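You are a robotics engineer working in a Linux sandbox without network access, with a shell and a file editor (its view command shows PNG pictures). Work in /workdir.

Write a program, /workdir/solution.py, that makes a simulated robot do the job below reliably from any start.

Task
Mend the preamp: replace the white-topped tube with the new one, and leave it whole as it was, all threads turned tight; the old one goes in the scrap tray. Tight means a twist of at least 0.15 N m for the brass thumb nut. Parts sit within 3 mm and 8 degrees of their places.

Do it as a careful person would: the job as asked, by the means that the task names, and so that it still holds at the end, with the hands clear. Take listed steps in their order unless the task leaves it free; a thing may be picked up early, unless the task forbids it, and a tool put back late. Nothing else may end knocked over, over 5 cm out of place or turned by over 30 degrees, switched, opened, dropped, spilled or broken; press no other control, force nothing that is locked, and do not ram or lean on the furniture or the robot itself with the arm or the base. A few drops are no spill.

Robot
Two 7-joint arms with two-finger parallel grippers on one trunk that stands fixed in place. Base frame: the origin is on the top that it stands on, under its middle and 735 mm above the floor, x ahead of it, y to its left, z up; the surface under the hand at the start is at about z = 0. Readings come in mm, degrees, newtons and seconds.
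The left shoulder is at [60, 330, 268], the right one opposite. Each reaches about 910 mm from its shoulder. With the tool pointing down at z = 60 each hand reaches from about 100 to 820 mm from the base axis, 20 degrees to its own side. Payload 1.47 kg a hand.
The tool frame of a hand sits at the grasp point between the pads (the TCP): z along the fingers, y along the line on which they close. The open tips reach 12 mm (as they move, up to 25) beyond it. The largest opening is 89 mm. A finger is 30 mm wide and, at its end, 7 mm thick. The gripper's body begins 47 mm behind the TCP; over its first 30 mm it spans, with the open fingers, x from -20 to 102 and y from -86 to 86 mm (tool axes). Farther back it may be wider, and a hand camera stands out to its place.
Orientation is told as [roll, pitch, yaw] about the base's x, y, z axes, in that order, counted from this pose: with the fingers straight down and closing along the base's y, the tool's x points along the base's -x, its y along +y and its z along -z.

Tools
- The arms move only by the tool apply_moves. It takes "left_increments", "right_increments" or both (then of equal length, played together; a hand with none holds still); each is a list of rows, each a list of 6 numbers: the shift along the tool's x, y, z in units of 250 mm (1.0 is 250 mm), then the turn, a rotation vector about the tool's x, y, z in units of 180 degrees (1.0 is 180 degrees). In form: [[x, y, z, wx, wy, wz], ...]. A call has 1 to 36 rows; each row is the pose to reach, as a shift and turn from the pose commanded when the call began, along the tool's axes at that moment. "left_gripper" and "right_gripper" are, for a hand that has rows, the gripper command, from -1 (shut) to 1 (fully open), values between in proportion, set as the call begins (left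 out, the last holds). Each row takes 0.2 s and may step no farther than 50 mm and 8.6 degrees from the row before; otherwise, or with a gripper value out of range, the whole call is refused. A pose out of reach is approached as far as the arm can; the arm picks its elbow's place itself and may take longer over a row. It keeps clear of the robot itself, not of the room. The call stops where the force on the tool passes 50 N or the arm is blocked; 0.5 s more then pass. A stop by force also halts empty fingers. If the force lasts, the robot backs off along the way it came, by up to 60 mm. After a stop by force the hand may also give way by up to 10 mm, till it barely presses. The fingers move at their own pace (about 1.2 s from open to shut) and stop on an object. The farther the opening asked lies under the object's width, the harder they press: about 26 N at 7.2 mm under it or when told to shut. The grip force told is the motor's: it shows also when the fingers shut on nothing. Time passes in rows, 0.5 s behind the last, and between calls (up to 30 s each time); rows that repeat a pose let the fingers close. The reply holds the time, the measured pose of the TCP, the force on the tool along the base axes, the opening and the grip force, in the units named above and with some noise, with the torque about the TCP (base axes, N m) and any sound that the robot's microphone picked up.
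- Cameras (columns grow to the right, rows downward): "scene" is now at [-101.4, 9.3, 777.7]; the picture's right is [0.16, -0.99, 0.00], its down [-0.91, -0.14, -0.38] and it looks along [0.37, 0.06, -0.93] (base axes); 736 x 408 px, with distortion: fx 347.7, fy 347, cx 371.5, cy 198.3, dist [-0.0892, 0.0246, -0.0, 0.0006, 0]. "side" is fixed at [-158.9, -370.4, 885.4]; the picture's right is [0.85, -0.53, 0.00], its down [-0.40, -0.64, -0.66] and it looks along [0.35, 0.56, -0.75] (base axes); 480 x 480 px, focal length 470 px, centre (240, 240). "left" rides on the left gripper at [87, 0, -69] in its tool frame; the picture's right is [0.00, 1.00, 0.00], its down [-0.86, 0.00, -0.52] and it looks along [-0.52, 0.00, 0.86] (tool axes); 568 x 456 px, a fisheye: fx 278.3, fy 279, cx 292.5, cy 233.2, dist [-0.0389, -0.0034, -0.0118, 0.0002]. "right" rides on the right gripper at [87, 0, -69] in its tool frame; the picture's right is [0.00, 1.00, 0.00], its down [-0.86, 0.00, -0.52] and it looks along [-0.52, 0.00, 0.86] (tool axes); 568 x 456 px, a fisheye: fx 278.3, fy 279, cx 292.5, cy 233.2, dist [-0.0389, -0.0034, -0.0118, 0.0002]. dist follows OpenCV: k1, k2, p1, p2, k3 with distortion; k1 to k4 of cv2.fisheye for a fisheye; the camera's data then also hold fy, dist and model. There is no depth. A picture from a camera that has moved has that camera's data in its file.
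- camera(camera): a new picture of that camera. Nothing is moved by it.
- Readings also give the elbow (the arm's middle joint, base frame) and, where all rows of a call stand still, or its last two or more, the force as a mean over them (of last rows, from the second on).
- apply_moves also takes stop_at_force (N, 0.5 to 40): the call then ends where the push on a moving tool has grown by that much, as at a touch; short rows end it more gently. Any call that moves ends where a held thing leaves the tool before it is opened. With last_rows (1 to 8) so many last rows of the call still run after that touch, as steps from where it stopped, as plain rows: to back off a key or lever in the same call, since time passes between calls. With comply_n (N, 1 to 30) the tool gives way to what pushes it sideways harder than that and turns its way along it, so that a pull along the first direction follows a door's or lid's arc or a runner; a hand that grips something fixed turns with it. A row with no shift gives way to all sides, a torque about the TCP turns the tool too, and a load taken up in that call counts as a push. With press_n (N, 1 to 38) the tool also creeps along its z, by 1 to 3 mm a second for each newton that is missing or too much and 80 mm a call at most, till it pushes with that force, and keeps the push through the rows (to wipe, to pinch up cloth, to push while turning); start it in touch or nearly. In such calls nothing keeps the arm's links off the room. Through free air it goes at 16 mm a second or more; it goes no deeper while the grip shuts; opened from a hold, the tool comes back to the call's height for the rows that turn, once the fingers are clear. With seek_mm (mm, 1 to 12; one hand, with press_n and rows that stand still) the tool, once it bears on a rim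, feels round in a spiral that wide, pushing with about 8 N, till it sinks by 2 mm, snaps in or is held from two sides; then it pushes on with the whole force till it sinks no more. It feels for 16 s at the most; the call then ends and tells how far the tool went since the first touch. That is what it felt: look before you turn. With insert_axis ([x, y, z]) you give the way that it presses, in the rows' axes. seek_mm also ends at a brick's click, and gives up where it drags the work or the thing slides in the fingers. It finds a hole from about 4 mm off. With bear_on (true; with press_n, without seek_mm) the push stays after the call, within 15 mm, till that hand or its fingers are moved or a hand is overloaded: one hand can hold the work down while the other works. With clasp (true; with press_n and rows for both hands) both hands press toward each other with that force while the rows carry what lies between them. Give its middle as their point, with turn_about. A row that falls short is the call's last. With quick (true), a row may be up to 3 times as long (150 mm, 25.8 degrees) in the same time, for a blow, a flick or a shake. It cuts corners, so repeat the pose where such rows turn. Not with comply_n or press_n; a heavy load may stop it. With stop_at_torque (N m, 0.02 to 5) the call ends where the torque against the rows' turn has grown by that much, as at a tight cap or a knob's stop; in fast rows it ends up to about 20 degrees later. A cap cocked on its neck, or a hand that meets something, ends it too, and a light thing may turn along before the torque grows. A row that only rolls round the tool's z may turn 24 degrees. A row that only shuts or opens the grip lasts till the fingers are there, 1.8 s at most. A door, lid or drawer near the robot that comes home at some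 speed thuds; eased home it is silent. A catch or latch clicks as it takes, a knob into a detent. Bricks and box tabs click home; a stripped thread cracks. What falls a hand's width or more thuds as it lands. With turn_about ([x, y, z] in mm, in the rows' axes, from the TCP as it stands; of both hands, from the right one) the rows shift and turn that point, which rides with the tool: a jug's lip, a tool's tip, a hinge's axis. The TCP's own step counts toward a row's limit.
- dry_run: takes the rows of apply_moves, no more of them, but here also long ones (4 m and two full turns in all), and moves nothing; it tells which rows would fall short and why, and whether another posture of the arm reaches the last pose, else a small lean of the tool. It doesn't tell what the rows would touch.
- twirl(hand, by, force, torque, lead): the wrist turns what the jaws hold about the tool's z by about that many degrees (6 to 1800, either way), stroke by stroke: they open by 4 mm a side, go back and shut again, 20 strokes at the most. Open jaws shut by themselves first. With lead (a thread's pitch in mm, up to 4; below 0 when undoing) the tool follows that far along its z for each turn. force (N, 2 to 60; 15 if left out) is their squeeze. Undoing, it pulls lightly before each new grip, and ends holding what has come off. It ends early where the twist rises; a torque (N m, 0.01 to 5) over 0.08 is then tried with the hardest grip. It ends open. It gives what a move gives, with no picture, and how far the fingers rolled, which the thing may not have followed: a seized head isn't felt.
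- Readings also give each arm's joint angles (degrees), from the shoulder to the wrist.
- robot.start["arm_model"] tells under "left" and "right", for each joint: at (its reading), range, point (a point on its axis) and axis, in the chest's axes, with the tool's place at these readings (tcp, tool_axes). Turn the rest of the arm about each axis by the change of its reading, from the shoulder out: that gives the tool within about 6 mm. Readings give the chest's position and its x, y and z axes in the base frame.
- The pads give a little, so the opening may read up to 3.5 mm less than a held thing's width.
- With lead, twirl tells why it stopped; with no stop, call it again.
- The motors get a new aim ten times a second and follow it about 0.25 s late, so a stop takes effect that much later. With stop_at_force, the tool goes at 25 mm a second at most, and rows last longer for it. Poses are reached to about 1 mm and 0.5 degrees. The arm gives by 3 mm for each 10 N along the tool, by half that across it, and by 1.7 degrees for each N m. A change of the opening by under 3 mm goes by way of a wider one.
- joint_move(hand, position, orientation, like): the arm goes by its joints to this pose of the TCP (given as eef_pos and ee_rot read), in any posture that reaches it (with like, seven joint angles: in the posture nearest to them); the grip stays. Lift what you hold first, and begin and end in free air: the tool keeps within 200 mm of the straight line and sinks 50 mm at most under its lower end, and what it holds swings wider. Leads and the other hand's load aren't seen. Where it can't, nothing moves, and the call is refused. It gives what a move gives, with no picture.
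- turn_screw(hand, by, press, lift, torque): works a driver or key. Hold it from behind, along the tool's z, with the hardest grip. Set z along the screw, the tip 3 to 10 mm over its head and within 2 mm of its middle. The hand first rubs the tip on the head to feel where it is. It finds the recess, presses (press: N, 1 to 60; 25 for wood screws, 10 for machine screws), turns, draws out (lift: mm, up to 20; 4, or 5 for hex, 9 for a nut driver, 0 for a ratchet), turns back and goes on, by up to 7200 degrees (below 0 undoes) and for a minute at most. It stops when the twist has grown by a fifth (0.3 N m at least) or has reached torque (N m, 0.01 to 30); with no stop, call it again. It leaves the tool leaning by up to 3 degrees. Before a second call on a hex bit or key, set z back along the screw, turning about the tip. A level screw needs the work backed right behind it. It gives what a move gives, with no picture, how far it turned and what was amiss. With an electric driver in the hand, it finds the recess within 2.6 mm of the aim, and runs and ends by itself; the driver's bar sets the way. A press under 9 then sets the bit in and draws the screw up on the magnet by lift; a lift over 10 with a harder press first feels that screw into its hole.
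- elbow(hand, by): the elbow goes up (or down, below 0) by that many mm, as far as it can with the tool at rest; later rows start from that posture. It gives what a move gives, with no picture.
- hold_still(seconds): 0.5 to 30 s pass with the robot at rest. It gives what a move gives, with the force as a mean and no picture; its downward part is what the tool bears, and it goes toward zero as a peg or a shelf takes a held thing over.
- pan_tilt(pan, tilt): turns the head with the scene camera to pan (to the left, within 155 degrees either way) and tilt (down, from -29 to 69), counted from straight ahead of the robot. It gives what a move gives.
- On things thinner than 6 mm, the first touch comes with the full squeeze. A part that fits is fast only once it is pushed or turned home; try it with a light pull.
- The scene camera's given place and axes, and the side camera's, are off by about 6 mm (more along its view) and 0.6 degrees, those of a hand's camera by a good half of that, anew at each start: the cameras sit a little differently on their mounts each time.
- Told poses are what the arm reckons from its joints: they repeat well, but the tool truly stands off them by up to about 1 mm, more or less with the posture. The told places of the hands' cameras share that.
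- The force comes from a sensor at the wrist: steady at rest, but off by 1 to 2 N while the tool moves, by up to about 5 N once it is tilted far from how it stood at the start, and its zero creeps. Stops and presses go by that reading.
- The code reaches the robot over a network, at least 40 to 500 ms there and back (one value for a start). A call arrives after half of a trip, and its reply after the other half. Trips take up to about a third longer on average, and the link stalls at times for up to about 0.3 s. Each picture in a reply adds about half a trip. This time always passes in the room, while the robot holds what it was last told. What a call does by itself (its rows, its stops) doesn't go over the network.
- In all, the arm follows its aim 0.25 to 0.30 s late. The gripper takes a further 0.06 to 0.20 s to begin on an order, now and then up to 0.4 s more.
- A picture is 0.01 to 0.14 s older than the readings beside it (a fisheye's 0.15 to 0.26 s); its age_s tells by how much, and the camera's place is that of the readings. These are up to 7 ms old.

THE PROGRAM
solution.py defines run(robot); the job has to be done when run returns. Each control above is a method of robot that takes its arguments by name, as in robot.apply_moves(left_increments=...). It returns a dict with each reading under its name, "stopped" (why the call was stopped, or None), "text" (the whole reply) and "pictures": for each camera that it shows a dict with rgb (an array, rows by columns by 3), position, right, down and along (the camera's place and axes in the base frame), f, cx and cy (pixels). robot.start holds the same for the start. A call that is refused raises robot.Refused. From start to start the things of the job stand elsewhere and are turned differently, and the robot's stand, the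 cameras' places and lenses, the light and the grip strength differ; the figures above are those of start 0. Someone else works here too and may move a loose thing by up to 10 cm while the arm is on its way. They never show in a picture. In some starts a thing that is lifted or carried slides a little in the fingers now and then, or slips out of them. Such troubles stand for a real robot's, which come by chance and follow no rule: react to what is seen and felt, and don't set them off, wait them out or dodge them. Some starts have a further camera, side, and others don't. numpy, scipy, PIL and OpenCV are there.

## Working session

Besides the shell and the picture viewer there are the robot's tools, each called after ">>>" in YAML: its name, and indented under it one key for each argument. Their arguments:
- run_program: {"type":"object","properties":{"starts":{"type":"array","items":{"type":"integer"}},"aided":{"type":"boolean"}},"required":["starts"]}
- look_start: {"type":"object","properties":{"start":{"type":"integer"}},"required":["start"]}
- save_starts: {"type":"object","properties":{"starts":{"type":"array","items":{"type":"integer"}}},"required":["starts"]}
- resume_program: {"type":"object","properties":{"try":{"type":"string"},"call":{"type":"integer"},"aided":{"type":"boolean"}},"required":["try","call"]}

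Start 0 reads:
time: 0.0
left_eef_pos: [365.4, 488.8, 389.2]
left_ee_rot: [0.2, -0.1, -0.1]
left_force: [0.0, 0.0, 0.0]
left_moment: [0.0, 0.0, 0.0]
left_grip_width: 88.8
left_grasp_force: 0.1
left_joint angles: [-57.2, -27.2, 21.4, 114.1, 9.5, 91.2, 142.2]
left_elbow: [26.9, 244.0, 551.0]
right_eef_pos: [316.7, 44.6, 414.7]
right_ee_rot: [-0.1, -0.1, -0.1]
right_force: [0.0, 0.0, 0.0]
right_moment: [0.0, 0.0, 0.0]
right_grip_width: 88.8
right_grasp_force: 0.1
right_joint angles: [50.7, -2.1, 4.7, 88.5, 0.1, 93.7, -124.4]
right_elbow: [83.0, -294.9, 563.1]
chest position: [0.1, -0.0, 267.9]
chest axes: [[1.0, -0.0004, 0.0], [0.0004, 1.0, 0.0], [0.0, 0.0, 1.0]]
head pan, tilt: [9.0, 67.8]
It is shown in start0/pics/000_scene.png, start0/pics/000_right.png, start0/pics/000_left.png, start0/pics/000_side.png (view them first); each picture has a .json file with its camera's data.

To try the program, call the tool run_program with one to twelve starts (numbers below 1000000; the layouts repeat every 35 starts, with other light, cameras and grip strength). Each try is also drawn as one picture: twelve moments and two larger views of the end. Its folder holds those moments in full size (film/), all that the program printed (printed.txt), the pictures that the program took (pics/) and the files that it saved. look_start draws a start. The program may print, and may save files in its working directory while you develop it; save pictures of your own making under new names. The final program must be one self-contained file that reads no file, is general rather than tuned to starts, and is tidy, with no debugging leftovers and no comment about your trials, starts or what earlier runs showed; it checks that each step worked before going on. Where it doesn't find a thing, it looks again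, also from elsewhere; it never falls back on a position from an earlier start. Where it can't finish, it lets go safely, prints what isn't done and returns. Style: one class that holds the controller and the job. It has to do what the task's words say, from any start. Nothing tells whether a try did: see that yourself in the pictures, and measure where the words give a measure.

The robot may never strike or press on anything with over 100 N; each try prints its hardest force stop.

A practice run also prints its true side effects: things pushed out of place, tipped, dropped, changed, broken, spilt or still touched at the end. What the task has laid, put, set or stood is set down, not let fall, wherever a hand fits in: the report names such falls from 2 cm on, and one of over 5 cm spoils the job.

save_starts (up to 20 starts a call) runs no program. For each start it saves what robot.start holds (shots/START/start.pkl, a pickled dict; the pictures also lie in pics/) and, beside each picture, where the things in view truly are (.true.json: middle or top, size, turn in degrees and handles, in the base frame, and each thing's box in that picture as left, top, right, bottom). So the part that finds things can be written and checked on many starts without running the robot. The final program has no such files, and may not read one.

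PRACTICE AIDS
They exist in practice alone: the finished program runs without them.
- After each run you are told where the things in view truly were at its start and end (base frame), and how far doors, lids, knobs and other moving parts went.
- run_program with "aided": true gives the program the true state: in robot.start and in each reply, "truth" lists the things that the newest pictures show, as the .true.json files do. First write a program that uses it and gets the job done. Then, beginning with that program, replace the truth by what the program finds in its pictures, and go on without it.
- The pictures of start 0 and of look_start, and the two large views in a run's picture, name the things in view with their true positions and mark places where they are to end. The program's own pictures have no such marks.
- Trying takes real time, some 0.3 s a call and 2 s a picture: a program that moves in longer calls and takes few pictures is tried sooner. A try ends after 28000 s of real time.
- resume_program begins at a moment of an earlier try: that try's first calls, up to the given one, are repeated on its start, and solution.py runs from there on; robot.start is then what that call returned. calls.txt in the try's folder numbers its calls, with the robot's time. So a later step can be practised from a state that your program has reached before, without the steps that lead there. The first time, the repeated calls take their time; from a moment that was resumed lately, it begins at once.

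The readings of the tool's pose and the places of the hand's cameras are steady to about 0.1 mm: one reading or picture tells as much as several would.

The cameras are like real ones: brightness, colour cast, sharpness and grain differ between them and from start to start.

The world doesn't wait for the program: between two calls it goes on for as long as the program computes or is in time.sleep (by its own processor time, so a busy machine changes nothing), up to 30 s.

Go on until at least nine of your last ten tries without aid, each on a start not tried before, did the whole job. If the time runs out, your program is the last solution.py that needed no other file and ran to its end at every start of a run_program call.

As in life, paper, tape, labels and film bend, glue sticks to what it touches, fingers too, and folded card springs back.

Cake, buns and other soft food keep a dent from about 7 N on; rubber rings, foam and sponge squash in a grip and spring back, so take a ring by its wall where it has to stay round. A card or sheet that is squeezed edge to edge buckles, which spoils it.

```bash
cd /workdir; ls -laR . | head -60; nproc; free -g; python3 -c "import cv2, numpy, scipy; print(cv2.__version__, numpy.__version__, scipy.__version__)"; for f in start0/pics/*.json; do echo $f; cat $f; echo; done
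```

```text
.:
total 16
drwxr-xr-x  4 agent agent 4096 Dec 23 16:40 .
drwxr-xr-x 22 root  root  4096 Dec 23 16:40 ..
drwxr-xr-x  2 agent agent 4096 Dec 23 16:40 pics
drwxr-xr-x  3 agent agent 4096 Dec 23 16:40 start0

./pics:
total 8
drwxr-xr-x 2 agent agent 4096 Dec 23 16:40 .
drwxr-xr-x 4 agent agent 4096 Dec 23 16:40 ..

./start0:
total 12
drwxr-xr-x 3 agent agent 4096 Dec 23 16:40 .
drwxr-xr-x 4 agent agent 4096 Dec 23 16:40 ..
drwxr-xr-x 2 agent agent 4096 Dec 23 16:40 pics

./start0/pics:
total 1616
drwxr-xr-x 2 agent agent   4096 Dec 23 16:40 .
drwxr-xr-x 3 agent agent   4096 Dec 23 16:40 ..
-rw-r--r-- 1 agent agent    270 Jan  1  1970 000_left.json
-rw-r--r-- 1 agent agent 401466 Jan  1  1970 000_left.png
-rw-r--r-- 1 agent agent    269 Jan  1  1970 000_right.json
-rw-r--r-- 1 agent agent 385269 Jan  1  1970 000_right.png
-rw-r--r-- 1 agent agent    268 Jan  1  1970 000_scene.json
-rw-r--r-- 1 agent agent 444117 Jan  1  1970 000_scene.png
-rw-r--r-- 1 agent agent    196 Jan  1  1970 000_side.json
-rw-r--r-- 1 agent agent 386898 Jan  1  1970 000_side.png
2
               total        used        free      shared  buff/cache   available
Mem:               3           0           3           0           0           3
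Swap:              0           0           0
4.12.0 2.3.5 1.16.1
start0/pics/000_left.json
{"position": [278.3, 489.8, 458.8], "right": [0.0014, 1.0, 0.0024], "down": [0.8559, -0.0023, 0.5172], "along": [0.5172, 0.0013, -0.8559], "f": 278.3, "cx": 292.5, "cy": 233.2, "fy": 279.0, "dist": [-0.0389, -0.0034, -0.0118, 0.0002], "model": "fisheye", "age_s": 0.242}
start0/pics/000_right.json
{"position": [230.3, 44.4, 483.7], "right": [0.001, 1.0, -0.0029], "down": [0.8559, 0.0007, 0.5172], "along": [0.5172, -0.0031, -0.8559], "f": 278.3, "cx": 292.5, "cy": 233.2, "fy": 279.0, "dist": [-0.0389, -0.0034, -0.0118, 0.0002], "model": "fisheye", "age_s": 0.189}
start0/pics/000_scene.json
{"position": [-101.4, 9.3, 777.7], "right": [0.1555, -0.9878, 0.0], "down": [-0.9148, -0.144, -0.3774], "along": [0.3728, 0.0587, -0.926], "f": 347.7, "cx": 371.5, "cy": 198.3, "fy": 347.0, "dist": [-0.0892, 0.0246, -0.0, 0.0006, 0], "model": "radial", "age_s": 0.032}
start0/pics/000_side.json
{"position": [-158.9, -370.4, 885.4], "right": [0.8464, -0.5326, 0.0], "down": [-0.3996, -0.635, -0.6611], "along": [0.3521, 0.5596, -0.7503], "f": 469.9, "cx": 240.0, "cy": 240.0, "age_s": 0.054}
```

View /workdir/start0/pics/000_scene.png

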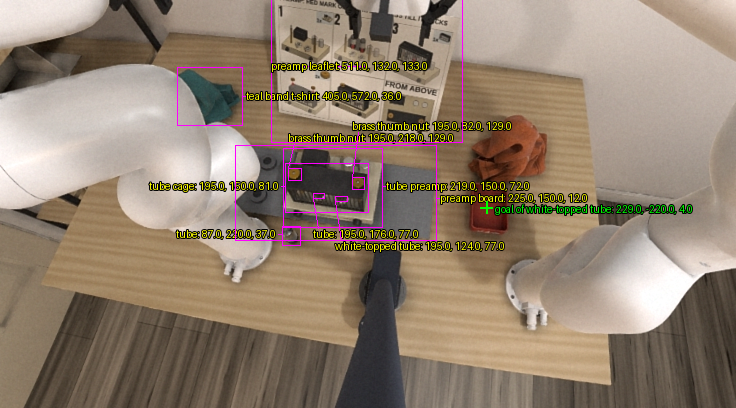

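View /workdir/start0/pics/000_right.png

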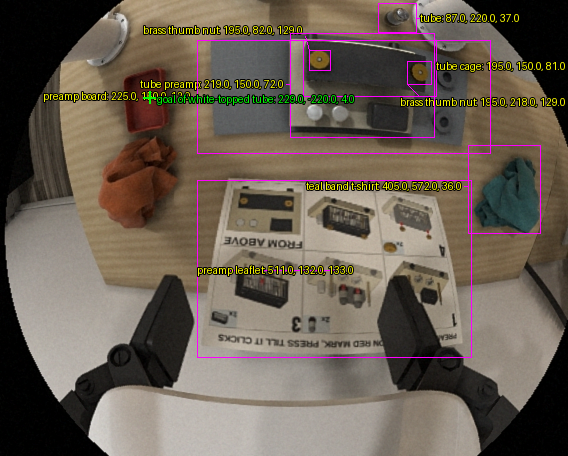

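View /workdir/start0/pics/000_left.png

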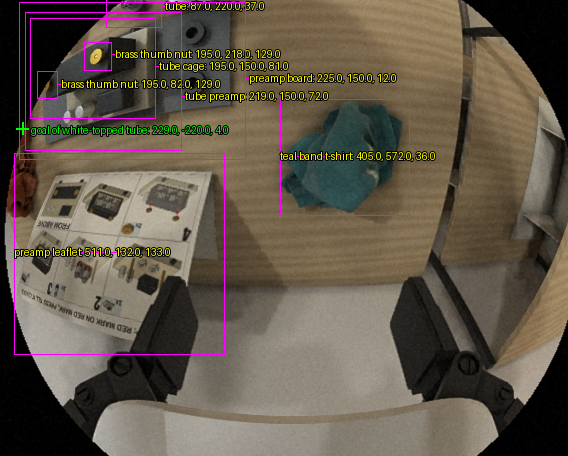

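View /workdir/start0/pics/000_side.png

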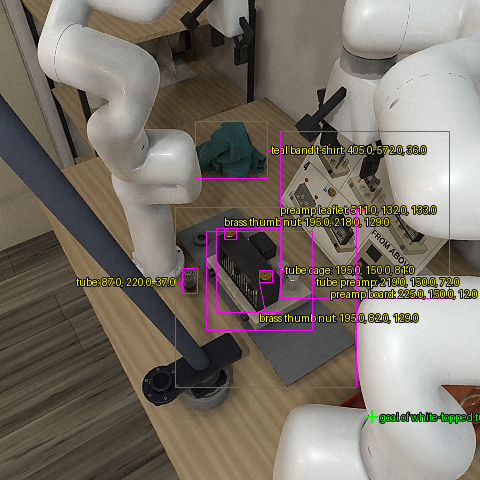

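>>> save_starts:
  starts: [0,1,2,3,4,5,6,7,8,9,10,11,12,13,14,15,16,17,18,19]

```text
shots/0: start.pkl, pics/000_scene.true.json, pics/000_right.true.json, pics/000_left.true.json, pics/000_side.true.json
shots/1: start.pkl, pics/000_scene.true.json, pics/000_right.true.json, pics/000_left.true.json, pics/000_side.true.json
shots/2: start.pkl, pics/000_scene.true.json, pics/000_right.true.json, pics/000_left.true.json, pics/000_side.true.json
shots/3: start.pkl, pics/000_scene.true.json, pics/000_right.true.json, pics/000_left.true.json, pics/000_side.true.json
shots/4: start.pkl, pics/000_scene.true.json, pics/000_right.true.json, pics/000_left.true.json, pics/000_side.true.json
shots/5: start.pkl, pics/000_scene.true.json, pics/000_right.true.json, pics/000_left.true.json, pics/000_side.true.json
shots/6: start.pkl, pics/000_scene.true.json, pics/000_right.true.json, pics/000_left.true.json, pics/000_side.true.json
shots/7: start.pkl, pics/000_scene.true.json, pics/000_right.true.json, pics/000_left.true.json, pics/000_side.true.json
shots/8: start.pkl, pics/000_scene.true.json, pics/000_right.true.json, pics/000_left.true.json, pics/000_side.true.json
shots/9: start.pkl, pics/000_scene.true.json, pics/000_right.true.json, pics/000_left.true.json, pics/000_side.true.json
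shots/10: start.pkl, pics/000_scene.true.json, pics/000_right.true.json, pics/000_left.true.json, pics/000_side.true.json
shots/11: start.pkl, pics/000_scene.true.json, pics/000_right.true.json, pics/000_left.true.json, pics/000_side.true.json
shots/12: start.pkl, pics/000_scene.true.json, pics/000_right.true.json, pics/000_left.true.json, pics/000_side.true.json
shots/13: start.pkl, pics/000_scene.true.json, pics/000_right.true.json, pics/000_left.true.json, pics/000_side.true.json
shots/14: start.pkl, pics/000_scene.true.json, pics/000_right.true.json, pics/000_left.true.json, pics/000_side.true.json
shots/15: start.pkl, pics/000_scene.true.json, pics/000_right.true.json, pics/000_left.true.json, pics/000_side.true.json
shots/16: start.pkl, pics/000_scene.true.json, pics/000_right.true.json, pics/000_left.true.json, pics/000_side.true.json
shots/17: start.pkl, pics/000_scene.true.json, pics/000_right.true.json, pics/000_left.true.json, pics/000_side.true.json
shots/18: start.pkl, pics/000_scene.true.json, pics/000_right.true.json, pics/000_left.true.json, pics/000_side.true.json
shots/19: start.pkl, pics/000_scene.true.json, pics/000_right.true.json, pics/000_left.true.json, pics/000_side.true.json
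```

>>> save_starts:
  starts: [20,21,22,23,24,25,26,27,28,29,30,31,32,33,34]

```text
shots/20: start.pkl, pics/000_scene.true.json, pics/000_right.true.json, pics/000_left.true.json, pics/000_side.true.json
shots/21: start.pkl, pics/000_scene.true.json, pics/000_right.true.json, pics/000_left.true.json, pics/000_side.true.json
shots/22: start.pkl, pics/000_scene.true.json, pics/000_right.true.json, pics/000_left.true.json, pics/000_side.true.json
shots/23: start.pkl, pics/000_scene.true.json, pics/000_right.true.json, pics/000_left.true.json, pics/000_side.true.json
shots/24: start.pkl, pics/000_scene.true.json, pics/000_right.true.json, pics/000_left.true.json, pics/000_side.true.json
shots/25: start.pkl, pics/000_scene.true.json, pics/000_right.true.json, pics/000_left.true.json, pics/000_side.true.json
shots/26: start.pkl, pics/000_scene.true.json, pics/000_right.true.json, pics/000_left.true.json, pics/000_side.true.json
shots/27: start.pkl, pics/000_scene.true.json, pics/000_right.true.json, pics/000_left.true.json, pics/000_side.true.json
shots/28: start.pkl, pics/000_scene.true.json, pics/000_right.true.json, pics/000_left.true.json, pics/000_side.true.json
shots/29: start.pkl, pics/000_scene.true.json, pics/000_right.true.json, pics/000_left.true.json, pics/000_side.true.json
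shots/30: start.pkl, pics/000_scene.true.json, pics/000_right.true.json, pics/000_left.true.json, pics/000_side.true.json
shots/31: start.pkl, pics/000_scene.true.json, pics/000_right.true.json, pics/000_left.true.json, pics/000_side.true.json
shots/32: start.pkl, pics/000_scene.true.json, pics/000_right.true.json, pics/000_left.true.json, pics/000_side.true.json
shots/33: start.pkl, pics/000_scene.true.json, pics/000_right.true.json, pics/000_left.true.json, pics/000_side.true.json
shots/34: start.pkl, pics/000_scene.true.json, pics/000_right.true.json, pics/000_left.true.json, pics/000_side.true.json
```

```bash
cd /workdir; ls shots/0 shots/0/pics; cat shots/0/pics/000_scene.true.json; echo; python3 -c "
import pickle
d=pickle.load(open('shots/0/start.pkl','rb'))
for k,v in d.items():
    if k=='pictures':
        for c,p in v.items(): print(c,{a:(b if a!='rgb' else b.shape) for a,b in p.items()})
    else: print(k,':',v)
"
```

```text
shots/0:
pics
start.pkl

shots/0/pics:
000_left.json
000_left.png
000_left.true.json
000_right.json
000_right.png
000_right.true.json
000_scene.json
000_scene.png
000_scene.true.json
000_side.json
000_side.png
000_side.true.json
{"time_s": 0.0, "things": [{"name": "tube cage", "centre": [195.0, 150.0, 81.0], "size": [166.0, 56.0, 84.0], "yaw": -90.0, "tilt": 0, "foot_top_z": [39.0, 123.0], "box": [285, 163, 368, 212]}, {"name": "tube", "centre": [195.0, 176.0, 77.0], "size": [30.0, 30.0, 74.0], "yaw": -90.0, "tilt": 0, "foot_top_z": [40.0, 114.0], "box": [313, 193, 324, 198]}, {"name": "tube", "centre": [87.0, 220.0, 37.0], "size": [30.0, 30.0, 74.0], "yaw": 159.0, "tilt": 0, "foot_top_z": [0.0, 74.0], "box": [282, 226, 300, 245]}, {"name": "brass thumb nut", "centre": [195.0, 218.0, 129.0], "size": [25.0, 25.0, 13.0], "yaw": -90.0, "tilt":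 0, "foot_top_z": [123.0, 136.0], "box": [288, 168, 301, 180]}, {"name": "brass thumb nut", "centre": [195.0, 82.0, 129.0], "size": [25.0, 25.0, 13.0], "yaw": -90.0, "tilt": 0, "foot_top_z": [123.0, 136.0], "box": [352, 177, 364, 189]}, {"name": "white-topped tube", "centre": [195.0, 124.0, 77.0], "size": [30.0, 30.0, 74.0], "yaw": -90.0, "tilt": 0, "foot_top_z": [40.0, 114.0], "box": [335, 196, 347, 201]}, {"name": "scrap tray", "top": [229.0, -220.0, 4.0], "size": [76.0, 106.0], "yaw": -89.0}, {"name": "teal band t-shirt", "centre": [405.0, 572.0, 36.0], "corners": [[457.0, 467.0, 5.0], [497.0, 544.0, 13.0], [344.0, 675.0, 6.0], [309.0, 590.0, 11.0]], "top_z": 125.0, "own_corners": [[326.0, 572.0, 2.0], [398.0, 583.0, 2.0], [452.0, 479.0, 1.0], [350.0, 655.0, 1.0]], "lies_open": 0.19, "neck": [487.0, 559.0, 5.0], "box": [177, 67, 242, 125]}, {"name": "preamp leaflet", "centre": [511.0, 132.0, 133.0], "size": [420.0, 193.0, 265.0], "yaw": -94.0, "tilt": 0, "foot_top_z": [0.0, 265.0], "box": [271, -10, 462, 142]}, {"name": "tube preamp", "centre": [219.0, 150.0, 72.0], "size": [210.0, 162.0, 126.0], "yaw": -90.0, "tilt": 0, "foot_top_z": [9.0, 135.0], "box": [283, 148, 382, 227]}, {"name": "preamp board", "centre": [225.0, 150.0, 12.0], "size": [480.0, 180.0, 23.0], "yaw": -90.0, "tilt": 0, "foot_top_z": [0.0, 23.0], "box": [235, 145, 436, 240]}]}
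stopped : None
text : time: 0.0
left_eef_pos: [365.4, 488.8, 389.2]
left_ee_rot: [0.2, -0.1, -0.1]
left_force: [0.0, 0.0, 0.0]
left_moment: [0.0, 0.0, 0.0]
left_grip_width: 88.8
left_grasp_force: 0.1
left_joint angles: [-57.2, -27.2, 21.4, 114.1, 9.5, 91.2, 142.2]
left_elbow: [26.9, 244.0, 551.0]
right_eef_pos: [316.7, 44.6, 414.7]
right_ee_rot: [-0.1, -0.1, -0.1]
right_force: [0.0, 0.0, 0.0]
right_moment: [0.0, 0.0, 0.0]
right_grip_width: 88.8
right_grasp_force: 0.1
right_joint angles: [50.7, -2.1, 4.7, 88.5, 0.1, 93.7, -124.4]
right_elbow: [83.0, -294.9, 563.1]
chest position: [0.1, -0.0, 267.9]
chest axes: [[1.0, -0.0004, 0.0], [0.0004, 1.0, 0.0], [0.0, 0.0, 1.0]]
head pan, tilt: [9.0, 67.8]
time : 0.0
left_eef_pos : [365.4, 488.8, 389.2]
left_ee_rot : [0.2, -0.1, -0.1]
left_force : [0.0, 0.0, 0.0]
left_moment : [0.0, 0.0, 0.0]
left_grip_width : 88.8
left_grasp_force : 0.1
left_joint angles : [-57.2, -27.2, 21.4, 114.1, 9.5, 91.2, 142.2]
left_elbow : [26.9, 244.0, 551.0]
right_eef_pos : [316.7, 44.6, 414.7]
right_ee_rot : [-0.1, -0.1, -0.1]
right_force : [0.0, 0.0, 0.0]
right_moment : [0.0, 0.0, 0.0]
right_grip_width : 88.8
right_grasp_force : 0.1
right_joint angles : [50.7, -2.1, 4.7, 88.5, 0.1, 93.7, -124.4]
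right_elbow : [83.0, -294.9, 563.1]
chest position : [0.1, -0.0, 267.9]
chest axes : [[1.0, -0.0004, 0.0], [0.0004, 1.0, 0.0], [0.0, 0.0, 1.0]]
head pan, tilt : [9.0, 67.8]
scene {'position': array([-101.4,    9.3,  777.7]), 'right': array([ 0.1555, -0.9878,  0.    ]), 'down': array([-0.9148, -0.144 , -0.3774]), 'along': array([ 0.3728,  0.0587, -0.926 ]), 'f': 347.7, 'cx': 371.5, 'cy': 198.3, 'fy': 347.0, 'dist': array([-0.0892,  0.0246, -0.    ,  0.0006,  0.    ]), 'model': 'radial', 'age_s': 0.032, 'rgb': (408, 736, 3)}
right {'position': array([230.3,  44.4, 483.7]), 'right': array([ 0.001 ,  1.    , -0.0029]), 'down': array([8.559e-01, 7.000e-04, 5.172e-01]), 'along': array([ 0.5172, -0.0031, -0.8559]), 'f': 278.3, 'cx': 292.5, 'cy': 233.2, 'fy': 279.0, 'dist': array([-0.0389, -0.0034, -0.0118,  0.0002]), 'model': 'fisheye', 'age_s': 0.189, 'rgb': (456, 568, 3)}
left {'position': array([278.3, 489.8, 458.8]), 'right': array([0.0014, 1.    , 0.0024]), 'down': array([ 0.8559, -0.0023,  0.5172]), 'along': array([ 0.5172,  0.0013, -0.8559]), 'f': 278.3, 'cx': 292.5, 'cy': 233.2, 'fy': 279.0, 'dist': array([-0.0389, -0.0034, -0.0118,  0.0002]), 'model': 'fisheye', 'age_s': 0.242, 'rgb': (456, 568, 3)}
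side {'position': array([-158.9, -370.4,  885.4]), 'right': array([ 0.8464, -0.5326,  0.    ]), 'down': array([-0.3996, -0.635 , -0.6611]), 'along': array([ 0.3521,  0.5596, -0.7503]), 'f': 469.9, 'cx': 240.0, 'cy': 240.0, 'age_s': 0.054, 'rgb': (480, 480, 3)}
arm_model : {'left': {'at': [-57.16, -27.16, 21.43, 114.12, 9.48, 91.23, 142.21], 'range': [[-175.0, 175.0], [-116.0, 118.0], [-175.0, 175.0], [-3.0, 181.0], [-175.0, 175.0], [-95.0, 178.0], [-175.0, 175.0]], 'point': [[60.0, 330.0, 0.0], [60.0, 330.0, 0.0], [-12.5, 217.6, 260.7], [27.2, 243.8, 283.0], [304.6, 441.6, 367.7], [304.6, 441.6, 367.7], [364.9, 488.4, 270.9]], 'axis': [[0.0, 0.0, -1.0], [-0.8402, 0.5423, 0.0], [0.2476, 0.3835, -0.8897], [-0.6058, 0.778, 0.1668], [-0.7913, -0.611, -0.0242], [-0.6112, 0.7915, 0.0022], [-0.0009, -0.0035, 1.0]], 'slides': [False, False, False, False, False, False, False], 'tcp': [365.0, 489.0, 121.1], 'tool_axes': [[-1.0, 0.002, -0.0009], [0.002, 1.0, 0.0035], [0.0009, 0.0035, -1.0]]}, 'right': {'at': [50.74, -2.14, 4.75, 88.52, 0.07, 93.66, -124.43], 'range': [[-175.0, 175.0], [-116.0, 118.0], [-175.0, 175.0], [-3.0, 181.0], [-175.0, 175.0], [-95.0, 178.0], [-175.0, 175.0]], 'point': [[60.0, -330.0, 0.0], [60.0, -330.0, 0.0], [53.1, -338.5, 292.8], [82.8, -295.2, 294.8], [273.5, -17.4, 393.7], [273.5, -17.4, 393.7], [316.6, 45.0, 296.6]], 'axis': [[0.0, 0.0, 1.0], [-0.7743, 0.6328, 0.0], [-0.0236, -0.0289, 0.9993], [-0.824, 0.5666, -0.0031], [0.5654, 0.8224, 0.063], [-0.824, 0.5666, -0.0019], [0.0011, -0.0018, -1.0]], 'slides': [False, False, False, False, False, False, False], 'tcp': [316.8, 44.7, 146.8], 'tool_axes': [[-1.0, 0.0014, -0.0011], [0.0014, 1.0, -0.0018], [0.0011, -0.0018, -1.0]]}}
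```

```bash
cd /workdir; cat > summ.py <<'E'
import json,glob,pickle
for s in range(35):
    T={}
    seen=set()
    L=[]
    for f in glob.glob(f'shots/{s}/pics/*.true.json'):
        for t in json.load(open(f))['things']:
            k=(t['name'],tuple(t.get('centre',t.get('top'))))
            if k not in seen:
                seen.add(k);L.append(t)
    d=pickle.load(open(f'shots/{s}/start.pkl','rb'))
    print('==',s,list(d['pictures']),d['left_eef_pos'],d['right_eef_pos'],d['head pan, tilt'],d['chest position'])
    for t in sorted(L,key=lambda t:t['name']):
        print('   ',t['name'],[int(v) for v in t.get('centre',t.get('top'))],[int(v) for v in t.get('size',[])],t.get('yaw'))
E
python3 summ.py | head -150
```

```text
== 0 ['scene', 'right', 'left', 'side'] [365.4, 488.8, 389.2] [316.7, 44.6, 414.7] [9.0, 67.8] [0.1, -0.0, 267.9]
    brass thumb nut [195, 218, 129] [25, 25, 13] -90.0
    brass thumb nut [195, 82, 129] [25, 25, 13] -90.0
    preamp board [225, 150, 12] [480, 180, 23] -90.0
    preamp leaflet [511, 132, 133] [420, 193, 265] -94.0
    scrap tray [229, -220, 4] [76, 106] -89.0
    teal band t-shirt [405, 572, 36] [] None
    tube [195, 176, 77] [30, 30, 74] -90.0
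    tube [87, 220, 37] [30, 30, 74] 159.0
    tube cage [195, 150, 81] [166, 56, 84] -90.0
    tube preamp [219, 150, 72] [210, 162, 126] -90.0
    white-topped tube [195, 124, 77] [30, 30, 74] -90.0
== 1 ['scene', 'right', 'left', 'side'] [382.7, 394.1, 326.8] [461.5, 33.7, 347.3] [3.0, 66.0] [-0.1, -0.1, 267.9]
    brass thumb nut [195, 218, 129] [25, 25, 13] -90.0
    brass thumb nut [195, 82, 129] [25, 25, 13] -90.0
    orange band t-shirt [395, -272, 36] [] None
    preamp board [225, 150, 12] [480, 180, 23] -90.0
    preamp leaflet [495, 104, 133] [420, 193, 265] -75.0
    scrap tray [229, -198, 4] [76, 106] -108.0
    teal band t-shirt [405, 572, 36] [] None
    tube [195, 176, 77] [30, 30, 74] -90.0
    tube [223, 383, 46] [30, 30, 74] 158.0
    tube cage [195, 150, 81] [166, 56, 84] -90.0
    tube preamp [219, 150, 72] [210, 162, 126] -90.0
    white-topped tube [195, 124, 77] [30, 30, 74] -90.0
== 2 ['scene', 'right', 'left', 'side'] [366.1, 457.5, 390.3] [462.2, 17.8, 347.6] [2.9, 64.1] [0.1, -0.0, 268.0]
    brass thumb nut [245, 268, 129] [25, 25, 13] -90.0
    brass thumb nut [245, 132, 129] [25, 25, 13] -90.0
    orange band t-shirt [445, -222, 36] [] None
    preamp board [275, 200, 12] [480, 180, 23] -90.0
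    preamp leaflet [529, 218, 133] [420, 193, 265] -96.0
    scrap tray [239, -235, 4] [76, 106] -82.0
    teal band t-shirt [455, 622, 36] [] None
    tube [245, 226, 77] [30, 30, 74] -90.0
    tube [338, 330, 36] [30, 30, 74] -170.0
    tube cage [245, 200, 81] [166, 56, 84] -90.0
    tube preamp [269, 200, 72] [210, 162, 126] -90.0
    white-topped tube [245, 174, 77] [30, 30, 74] -90.0
== 3 ['scene', 'right', 'left', 'side'] [418.9, 517.3, 419.4] [384.1, 74.8, 322.7] [17.4, 65.2] [0.0, -0.1, 267.8]
    brass thumb nut [245, 268, 129] [25, 25, 13] -90.0
    brass thumb nut [245, 132, 129] [25, 25, 13] -90.0
    orange band t-shirt [445, -222, 36] [] None
    preamp board [275, 200, 12] [480, 180, 23] -90.0
    preamp leaflet [504, 210, 133] [420, 193, 265] -91.0
    scrap tray [229, -238, 4] [76, 106] -93.0
    teal band t-shirt [455, 622, 36] [] None
    tube [245, 226, 77] [30, 30, 74] -90.0
    tube [230, 340, 46] [30, 30, 74] -56.0
    tube cage [245, 200, 81] [166, 56, 84] -90.0
    tube preamp [269, 200, 72] [210, 162, 126] -90.0
    white-topped tube [245, 174, 77] [30, 30, 74] -90.0
== 4 ['scene', 'right', 'left', 'side'] [374.4, 460.5, 355.2] [313.9, 62.6, 394.2] [11.0, 62.1] [0.0, 0.0, 268.0]
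    brass thumb nut [245, 268, 129] [25, 25, 13] -90.0
    brass thumb nut [245, 132, 129] [25, 25, 13] -90.0
    preamp board [275, 200, 12] [480, 180, 23] -90.0
    preamp leaflet [511, 218, 133] [420, 193, 265] -92.0
    scrap tray [247, -205, 4] [76, 106] -91.0
    teal band t-shirt [455, 622, 36] [] None
    tube [245, 226, 77] [30, 30, 74] -90.0
    tube [134, 182, 37] [30, 30, 74] 74.0
    tube cage [245, 200, 81] [166, 56, 84] -90.0
    tube preamp [269, 200, 72] [210, 162, 126] -90.0
    white-topped tube [245, 174, 77] [30, 30, 74] -90.0
== 5 ['scene', 'right', 'left', 'side'] [445.2, 469.2, 329.7] [385.4, 69.5, 373.1] [4.5, 64.6] [-0.0, 0.1, 267.9]
    brass thumb nut [245, 268, 129] [25, 25, 13] -90.0
    brass thumb nut [245, 132, 129] [25, 25, 13] -90.0
    orange band t-shirt [445, -222, 36] [] None
    preamp board [275, 200, 12] [480, 180, 23] -90.0
    preamp leaflet [557, 165, 133] [420, 193, 265] -92.0
    scrap tray [260, -228, 4] [76, 106] -77.0
    teal band t-shirt [455, 622, 36] [] None
    tube [245, 226, 77] [30, 30, 74] -90.0
    tube [232, 423, 46] [30, 30, 74] 99.0
    tube cage [245, 200, 81] [166, 56, 84] -90.0
    tube preamp [269, 200, 72] [210, 162, 126] -90.0
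    white-topped tube [245, 174, 77] [30, 30, 74] -90.0
== 6 ['scene', 'right', 'left', 'side'] [331.9, 450.5, 355.5] [316.7, 45.5, 414.3] [2.7, 61.3] [0.0, -0.0, 268.0]
    brass thumb nut [195, 218, 129] [25, 25, 13] -90.0
    brass thumb nut [195, 82, 129] [25, 25, 13] -90.0
    preamp board [225, 150, 12] [480, 180, 23] -90.0
    preamp leaflet [491, 109, 133] [420, 193, 265] -89.0
    scrap tray [221, -213, 4] [76, 106] -86.0
    teal band t-shirt [405, 572, 36] [] None
    tube [240, 283, 35] [30, 30, 74] -54.0
    tube cage [195, 150, 81] [166, 56, 84] -90.0
    tube preamp [219, 150, 72] [210, 162, 126] -90.0
== 7 ['scene', 'right', 'left', 'side'] [365.1, 527.5, 345.0] [463.1, 1.2, 364.7] [11.2, 65.7] [0.1, 0.2, 268.1]
    brass thumb nut [245, 268, 129] [25, 25, 13] -90.0
    brass thumb nut [245, 132, 129] [25, 25, 13] -90.0
    orange band t-shirt [445, -222, 36] [] None
    preamp leaflet [529, 182, 133] [420, 193, 265] -103.0
    scrap tray [222, -240, 4] [76, 106] -95.0
    teal band t-shirt [455, 622, 36] [] None
    tube [245, 226, 77] [30, 30, 74] -90.0
    tube [201, 349, 46] [30, 30, 74] 50.0
    tube cage [245, 200, 81] [166, 56, 84] -90.0
    tube preamp [269, 200, 72] [210, 162, 126] -90.0
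    white-topped tube [245, 174, 77] [30, 30, 74] -90.0
== 8 ['scene', 'right', 'left', 'side'] [338.3, 506.7, 408.4] [384.4, 73.3, 360.4] [-4.2, 67.8] [-0.0, -0.0, 268.1]
    brass thumb nut [245, 268, 129] [25, 25, 13] -90.0
    brass thumb nut [245, 132, 129] [25, 25, 13] -90.0
    orange band t-shirt [445, -222, 36] [] None
    preamp board [275, 200, 12] [480, 180, 23] -90.0
    preamp leaflet [509, 205, 133] [420, 193, 265] -86.0
    scrap tray [251, -224, 4] [76, 106] -73.0
    teal band t-shirt [455, 622, 36] [] None
    tube [245, 226, 77] [30, 30, 74] -90.0
    tube [141, 221, 37] [30, 30, 74] 119.0
    tube cage [245, 200, 81] [166, 56, 84] -90.0
    tube preamp [269, 200, 72] [210, 162, 126] -90.0
    white-topped tube [245, 174, 77] [30, 30, 74] -90.0
== 9 ['scene', 'right', 'left', 'side'] [414.8, 431.7, 321.5] [386.6, 60.7, 358.1] [8.3, 65.0] [-0.1, 0.1, 268.0]
    brass thumb nut [245, 268, 129] [25, 25, 13] -90.0
    brass thumb nut [245, 132, 129] [25, 25, 13] -90.0
    orange band t-shirt [445, -222, 36] [] None
    preamp board [275, 200, 12] [480, 180, 23] -90.0
    preamp leaflet [573, 168, 133] [420, 193, 265] -81.0
    scrap tray [242, -231, 4] [76, 106] -114.0
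    teal band t-shirt [455, 622, 36] [] None
    tube [245, 226, 77] [30, 30, 74] -90.0
    tube [251, 452, 37] [30, 30, 74] 1.0
    tube cage [245, 200, 81] [166, 56, 84] -90.0
    tube preamp [269, 200, 72] [210, 162, 126] -90.0
    white-topped tube [245, 174, 77] [30, 30, 74] -90.0
== 10 ['scene', 'right', 'left', 'side'] [375.0, 500.4, 411.3] [391.0, 1.6, 383.6] [14.7, 64.1] [0.1, 0.1, 268.0]
    brass thumb nut [245, 318, 129] [25, 25, 13] -90.0
    brass thumb nut [245, 182, 129] [25, 25, 13] -90.0
    orange band t-shirt [445, -172, 36] [] None
    preamp leaflet [544, 217, 133] [420, 193, 265] -86.0
    scrap tray [244, -194, 4] [76, 106] -109.0
    scrap tray [244, -194, 14] [85, 115, 28] -109.0
    teal band t-shirt [455, 672, 36] [] None
    tube [245, 276, 77] [30, 30, 74] -90.0
    tube [331, 598, 15] [30, 30, 74] 66.0
    tube cage [245, 250, 81] [166, 56, 84] -90.0
    tube preamp [269, 250, 72] [210, 162, 126] -90.0
    white-topped tube [245, 224, 77] [30, 30, 74] -90.0
== 11 ['scene', 'right', 'left', 'side'] [299.2, 442.2, 405.1] [387.7, 55.4, 328.2] [8.4, 64.4] [0.2, 0.1, 267.8]
    brass thumb nut [245, 268, 129] [25, 25, 13] -90.0
    brass thumb nut [245, 132, 129] [25, 25, 13] -90.0
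    orange band t-shirt [445, -222, 36] [] None
    preamp board [275, 200, 12] [480, 180, 23] -90.0
    preamp leaflet [486, 250, 133] [420, 193, 265] -89.0
    scrap tray [254, -232, 4] [76, 106] -78.0
    teal band t-shirt [455, 622, 36] [] None
    tube [245, 226, 77] [30, 30, 74] -90.0
    tube [151, 142, 37] [30, 30, 74] 58.0
    tube cage [245, 200, 81] [166, 56, 84] -90.0
    tube preamp [269, 200, 72] [210, 162, 126] -90.0
    white-topped tube [245, 174, 77] [30, 30, 74] -90.0
```

```bash
cd /workdir; mkdir -p v; python3 -c "
import cv2,numpy as np
for k in range(3):
    ims=[cv2.imread(f'shots/{s}/pics/000_scene.png') for s in range(k*12,min(35,k*12+12))]
    ims=[cv2.resize(i,(640,355)) for i in ims]
    while len(ims)<12: ims.append(ims[0]*0)
    cv2.imwrite(f'v/sc{k}.png',np.vstack([np.hstack(ims[r*3:r*3+3]) for r in range(4)]))
"
```

```text
(no output)
```

View /workdir/v/sc0.png

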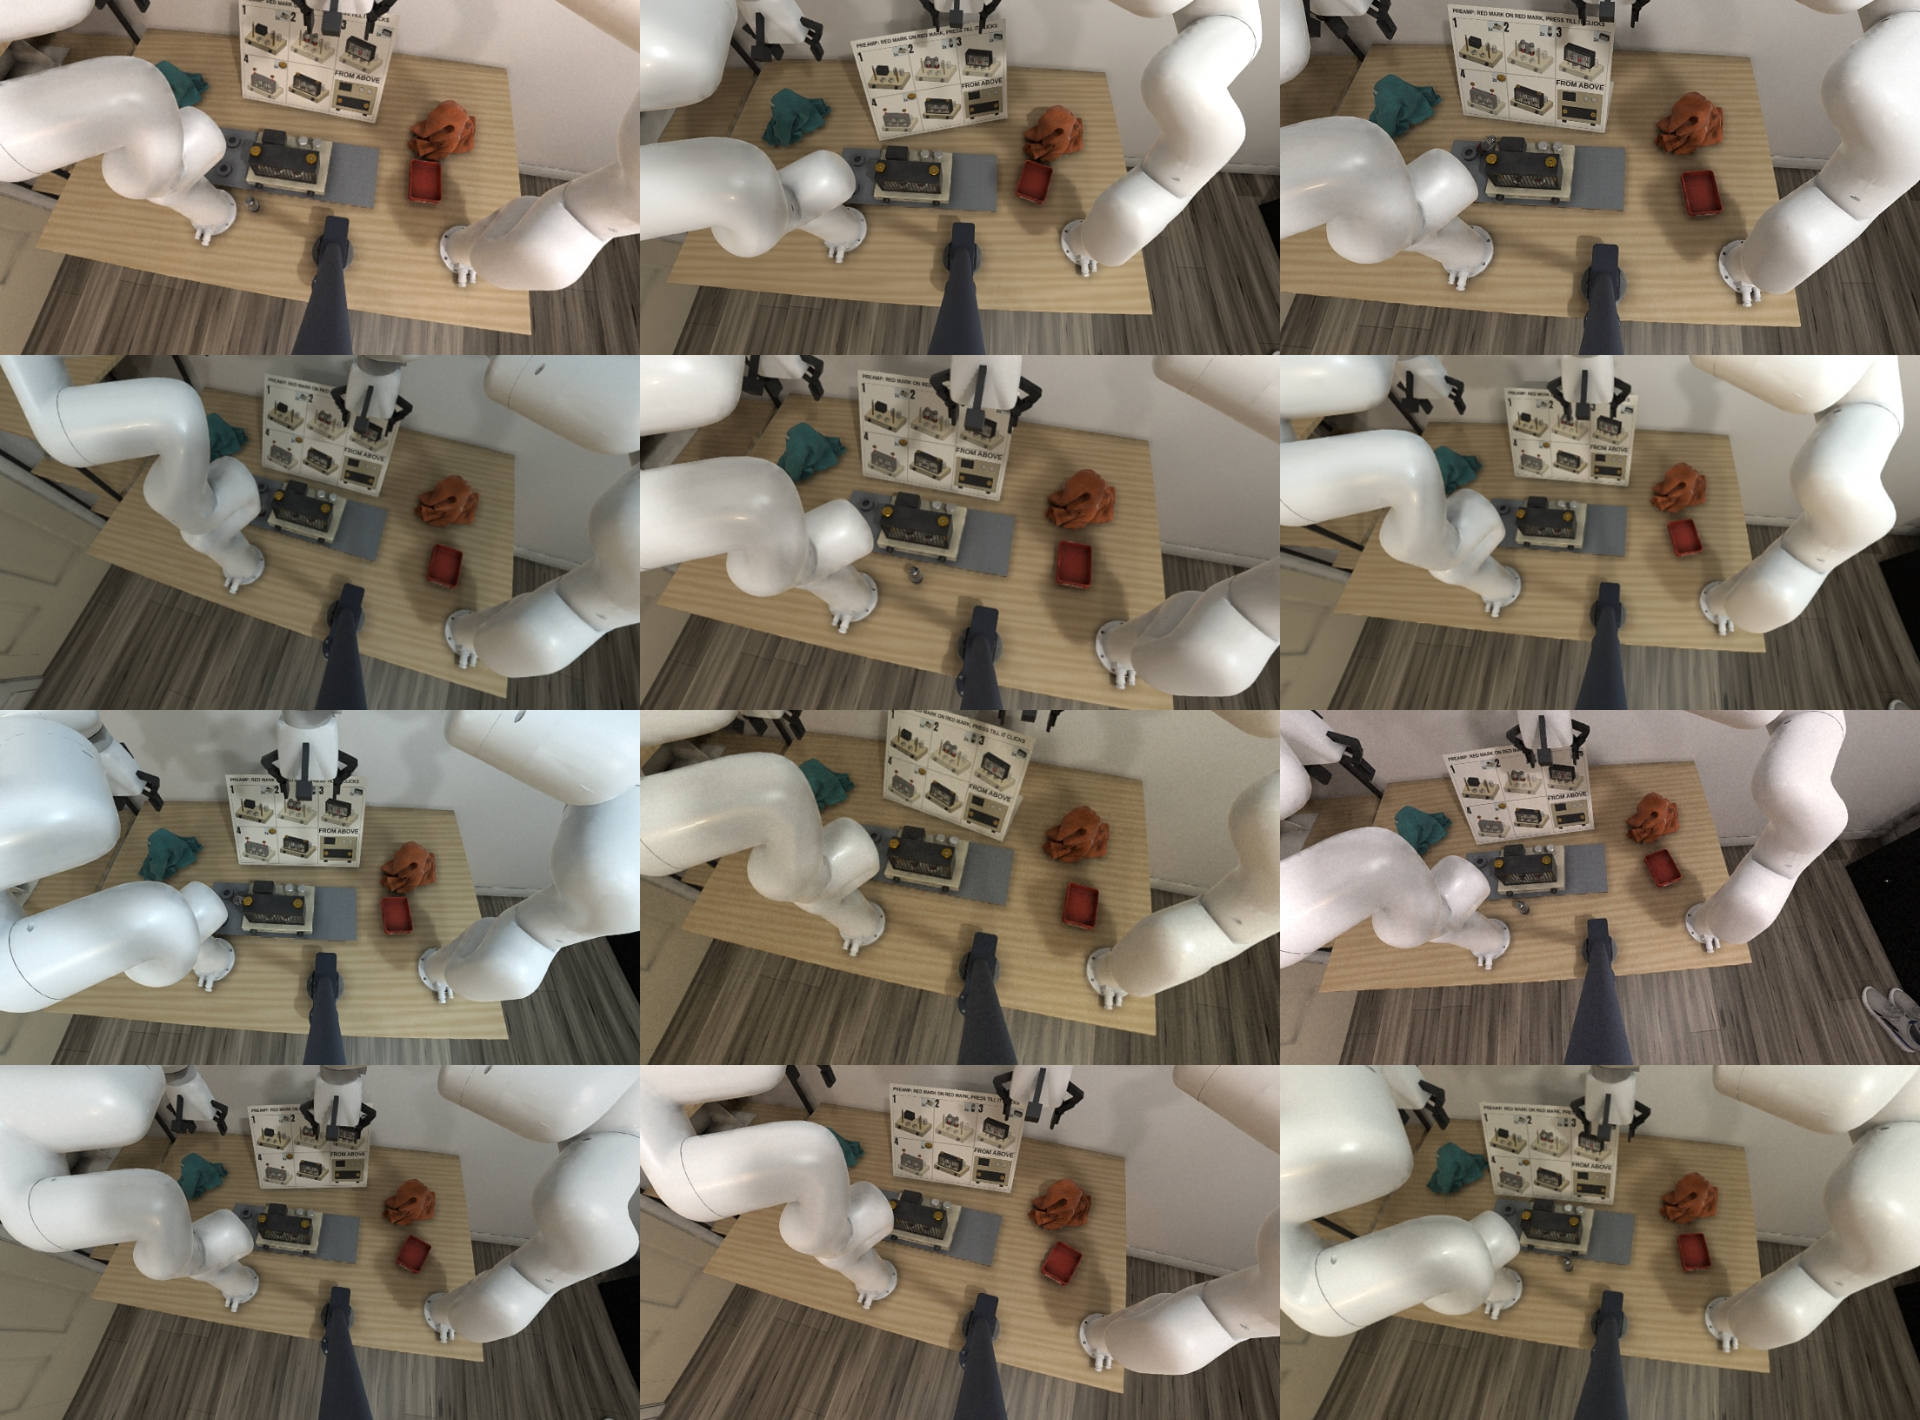

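```bash
cd /workdir; cat > summ2.py <<'E'
import json,glob,pickle
for s in range(35):
    L={}
    for f in glob.glob(f'shots/{s}/pics/*.true.json'):
        cam=f.split('_')[-1].split('.')[0]
        for t in json.load(open(f))['things']:
            k=(t['name'],tuple(t.get('centre',t.get('top'))))
            L.setdefault(k,[t,[]])[1].append(cam)
    d=pickle.load(open(f'shots/{s}/start.pkl','rb'))
    cage=[k[1] for k in L if k[0]=='tube cage'][0]
    o=f'{s:2d} cage {cage} '
    for k,(t,c) in L.items():
        if k[0]=='tube cage': o+=f"y{t['yaw']} "
    for k,(t,c) in L.items():
        if k[0]=='tube' and k[1][2]<70: o+=f" new {k[1]} yaw {t['yaw']} tilt {t['tilt']} {t['foot_top_z']} {c}"
    for k,(t,c) in L.items():
        if k[0]=='white-topped tube': o+=f" white dy {k[1][1]-cage[1]}"
    for k,(t,c) in L.items():
        if k[0]=='scrap tray' and 'top' in t: o+=f" tray {k[1]} {t['yaw']}"
        if k[0]=='preamp leaflet': o+=f" leaf {k[1][:2]} {t['yaw']}"
    print(o.replace('.0',''))
    names={k[0] for k in L}-{'tube cage','tube','white-topped tube','scrap tray','preamp leaflet','brass thumb nut','preamp board','tube preamp','teal band t-shirt','orange band t-shirt'}
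    if names: print('     ',names)
E
python3 summ2.py
```

```text
 0 cage (195, 150, 81) y-90  new (87, 220, 37) yaw 159 tilt 0 [0, 74] ['side', 'scene', 'right', 'left'] white dy -26 tray (229, -220, 4) -89 leaf (511, 132) -94
 1 cage (195, 150, 81) y-90  new (223, 383, 46) yaw 158 tilt 0 [9, 83] ['side', 'scene', 'right', 'left'] white dy -26 tray (229, -198, 4) -108 leaf (495, 104) -75
 2 cage (245, 200, 81) y-90  new (338, 330, 36) yaw -170 tilt 53 [-1, 73] ['side', 'scene', 'right', 'left'] white dy -26 tray (239, -235, 4) -82 leaf (529, 218) -96
 3 cage (245, 200, 81) y-90  new (230, 340, 46) yaw -56 tilt 0 [9, 83] ['side', 'scene', 'right', 'left'] white dy -26 tray (229, -238, 4) -93 leaf (504, 210) -91
 4 cage (245, 200, 81) y-90  new (134, 182, 37) yaw 74 tilt 0 [0, 74] ['side', 'scene', 'right', 'left'] white dy -26 tray (247, -205, 4) -91 leaf (511, 218) -92
 5 cage (245, 200, 81) y-90  new (232, 423, 46) yaw 99 tilt 0 [9, 83] ['side', 'scene', 'right', 'left'] white dy -26 tray (260, -228, 4) -77 leaf (557, 165) -92
 6 cage (195, 150, 81) y-90  new (240, 283, 35) yaw -54 tilt 57 [-3, 73] ['side', 'scene', 'right', 'left'] tray (221, -213, 4) -86 leaf (491, 109) -89
 7 cage (245, 200, 81) y-90  new (201, 349, 46) yaw 50 tilt 0 [9, 83] ['side', 'scene', 'right', 'left'] white dy -26 tray (222, -240, 4) -95 leaf (529, 182) -103
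 8 cage (245, 200, 81) y-90  new (141, 221, 37) yaw 119 tilt 0 [0, 74] ['side', 'scene', 'right', 'left'] white dy -26 tray (251, -224, 4) -73 leaf (509, 205) -86
 9 cage (245, 200, 81) y-90  new (251, 452, 37) yaw 1 tilt 0 [0, 74] ['side', 'scene', 'right', 'left'] white dy -26 tray (242, -231, 4) -114 leaf (573, 168) -81
10 cage (245, 250, 81) y-90  new (331, 598, 15) yaw 66 tilt 92 [-6, 35] ['side', 'scene', 'right', 'left'] white dy -26 tray (244, -194, 4) -109 leaf (544, 217) -86
11 cage (245, 200, 81) y-90  new (151, 142, 37) yaw 58 tilt 0 [0, 74] ['side', 'scene', 'right', 'left'] white dy -26 tray (254, -232, 4) -78 leaf (486, 250) -89
12 cage (195, 150, 81) y-90  new (183, 373, 46) yaw -111 tilt 0 [9, 83] ['side', 'scene', 'right', 'left'] white dy -26 tray (225, -227, 4) -82 leaf (491, 94) -82
13 cage (245, 200, 81) y-90  new (193, 337, 46) yaw 69 tilt 0 [9, 83] ['side', 'scene', 'right', 'left'] white dy -26 tray (280, -236, 4) -85 leaf (547, 204) -82
14 cage (245, 200, 81) y-90  new (308, 421, 46) yaw 90 tilt 0 [9, 83] ['side', 'scene', 'right', 'left'] white dy -26 tray (252, -216, 4) -84 leaf (523, 228) -103
15 cage (245, 200, 81) y-90  new (246, 472, 37) yaw -96 tilt 0 [0, 74] ['side', 'scene', 'right', 'left'] white dy -26 tray (215, -212, 4) -94 leaf (569, 107) -90
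16 cage (245, 200, 81) y-90  new (303, 434, 46) yaw 39 tilt 0 [9, 83] ['side', 'scene', 'right', 'left'] white dy -26 tray (203, -225, 4) -102 leaf (541, 129) -101
17 cage (245, 200, 81) y-90  new (336, 345, 46) yaw 129 tilt 0 [9, 83] ['side', 'scene', 'right', 'left'] white dy -26 tray (261, -214, 4) -95 leaf (500, 97) -92
18 cage (195, 150, 81) y-90  new (209, 291, 23) yaw -39 tilt 92 [5, 42] ['side', 'scene', 'right', 'left'] white dy -26 tray (223, -291, 4) -96 leaf (505, 98) -89
19 cage (245, 200, 81) y-90  new (175, 349, 37) yaw -117 tilt 0 [0, 74] ['side', 'scene', 'right', 'left'] white dy -26 tray (232, -238, 4) -109 leaf (510, 232) -84
20 cage (245, 200, 81) y-90  new (270, 429, 46) yaw -169 tilt 0 [9, 83] ['side', 'scene', 'right', 'left'] white dy -26 tray (255, -212, 4) -94 leaf (528, 138) -92
21 cage (245, 200, 81) y-90  new (259, 462, 37) yaw 83 tilt 0 [0, 74] ['side', 'scene', 'right', 'left'] tray (247, -226, 4) -69 leaf (552, 108) -103
22 cage (245, 200, 81) y-90  new (244, 339, 23) yaw -36 tilt 92 [5, 42] ['side', 'scene', 'right', 'left'] white dy -26 tray (257, -227, 4) -113 leaf (503, 109) -91
23 cage (195, 150, 81) y-90  new (95, 142, 37) yaw 117 tilt 0 [0, 74] ['side', 'scene', 'right', 'left'] white dy -26 tray (215, -288, 4) -84 leaf (502, 63) -73
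24 cage (245, 200, 81) y-90  new (155, 404, 14) yaw 51 tilt 92 [-4, 33] ['side', 'scene', 'right', 'left'] white dy -26 tray (201, -217, 4) -83 leaf (520, 222) -101
25 cage (245, 200, 81) y-90  new (134, 228, 37) yaw 77 tilt 0 [0, 74] ['side', 'scene', 'right', 'left'] white dy -26 tray (245, -218, 4) -94 leaf (510, 142) -89
26 cage (245, 200, 81) y-90  new (272, 362, 46) yaw 32 tilt 0 [9, 83] ['side', 'scene', 'right', 'left'] white dy -26 tray (280, -194, 4) -105 leaf (512, 179) -88
27 cage (245, 200, 81) y-90  new (283, 438, 46) yaw 42 tilt 0 [9, 83] ['side', 'scene', 'right', 'left'] white dy -26 tray (259, -215, 4) -78 leaf (494, 110) -87
28 cage (245, 200, 81) y-90  new (267, 415, 46) yaw 148 tilt 0 [9, 83] ['side', 'scene', 'right', 'left'] white dy -26 tray (278, -228, 4) -98 leaf (505, 210) -89
29 cage (245, 200, 81) y-90  new (341, 331, 36) yaw -31 tilt 55 [-2, 73] ['side', 'scene', 'right', 'left'] white dy -26 tray (222, -244, 4) -68 leaf (556, 114) -78
30 cage (245, 200, 81) y-90  new (136, 195, 37) yaw 152 tilt 0 [0, 74] ['side', 'scene', 'right', 'left'] white dy -26 tray (254, -242, 4) -101 leaf (536, 123) -86
31 cage (245, 200, 81) y-90  new (314, 334, 46) yaw 84 tilt 0 [9, 83] ['side', 'scene', 'right', 'left'] white dy -26 tray (233, -245, 4) -105 leaf (535, 161) -85
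32 cage (245, 200, 81) y-90  new (281, 451, 37) yaw -77 tilt 0 [0, 74] ['side', 'scene', 'right', 'left'] white dy -26 tray (200, -239, 4) -109 leaf (554, 138) -99
33 cage (245, 200, 81) y-90  new (273, 395, 46) yaw 76 tilt 0 [9, 83] ['side', 'scene', 'right', 'left'] white dy -26 tray (268, -232, 4) -103 leaf (504, 210) -96
34 cage (245, 200, 81) y-90  new (212, 40, 46) yaw 74 tilt 0 [9, 83] ['side', 'scene', 'right', 'left'] white dy -26 tray (214, -244, 4) -72 leaf (506, 239) -89
```

```bash
cd /workdir; python3 -c "
import cv2,numpy as np
ims=[]
for s in [1,2,7,0]:
    i=cv2.imread(f'shots/{s}/pics/000_scene.png')
    print(i.shape)
    ims.append(cv2.resize(i[0:260,220:500],None,fx=3,fy=3,interpolation=cv2.INTER_CUBIC))
cv2.imwrite('v/a.png',np.vstack([np.hstack(ims[:2]),np.hstack(ims[2:])]))
"
```

```text
(408, 736, 3)
(408, 736, 3)
(408, 736, 3)
(408, 736, 3)
```

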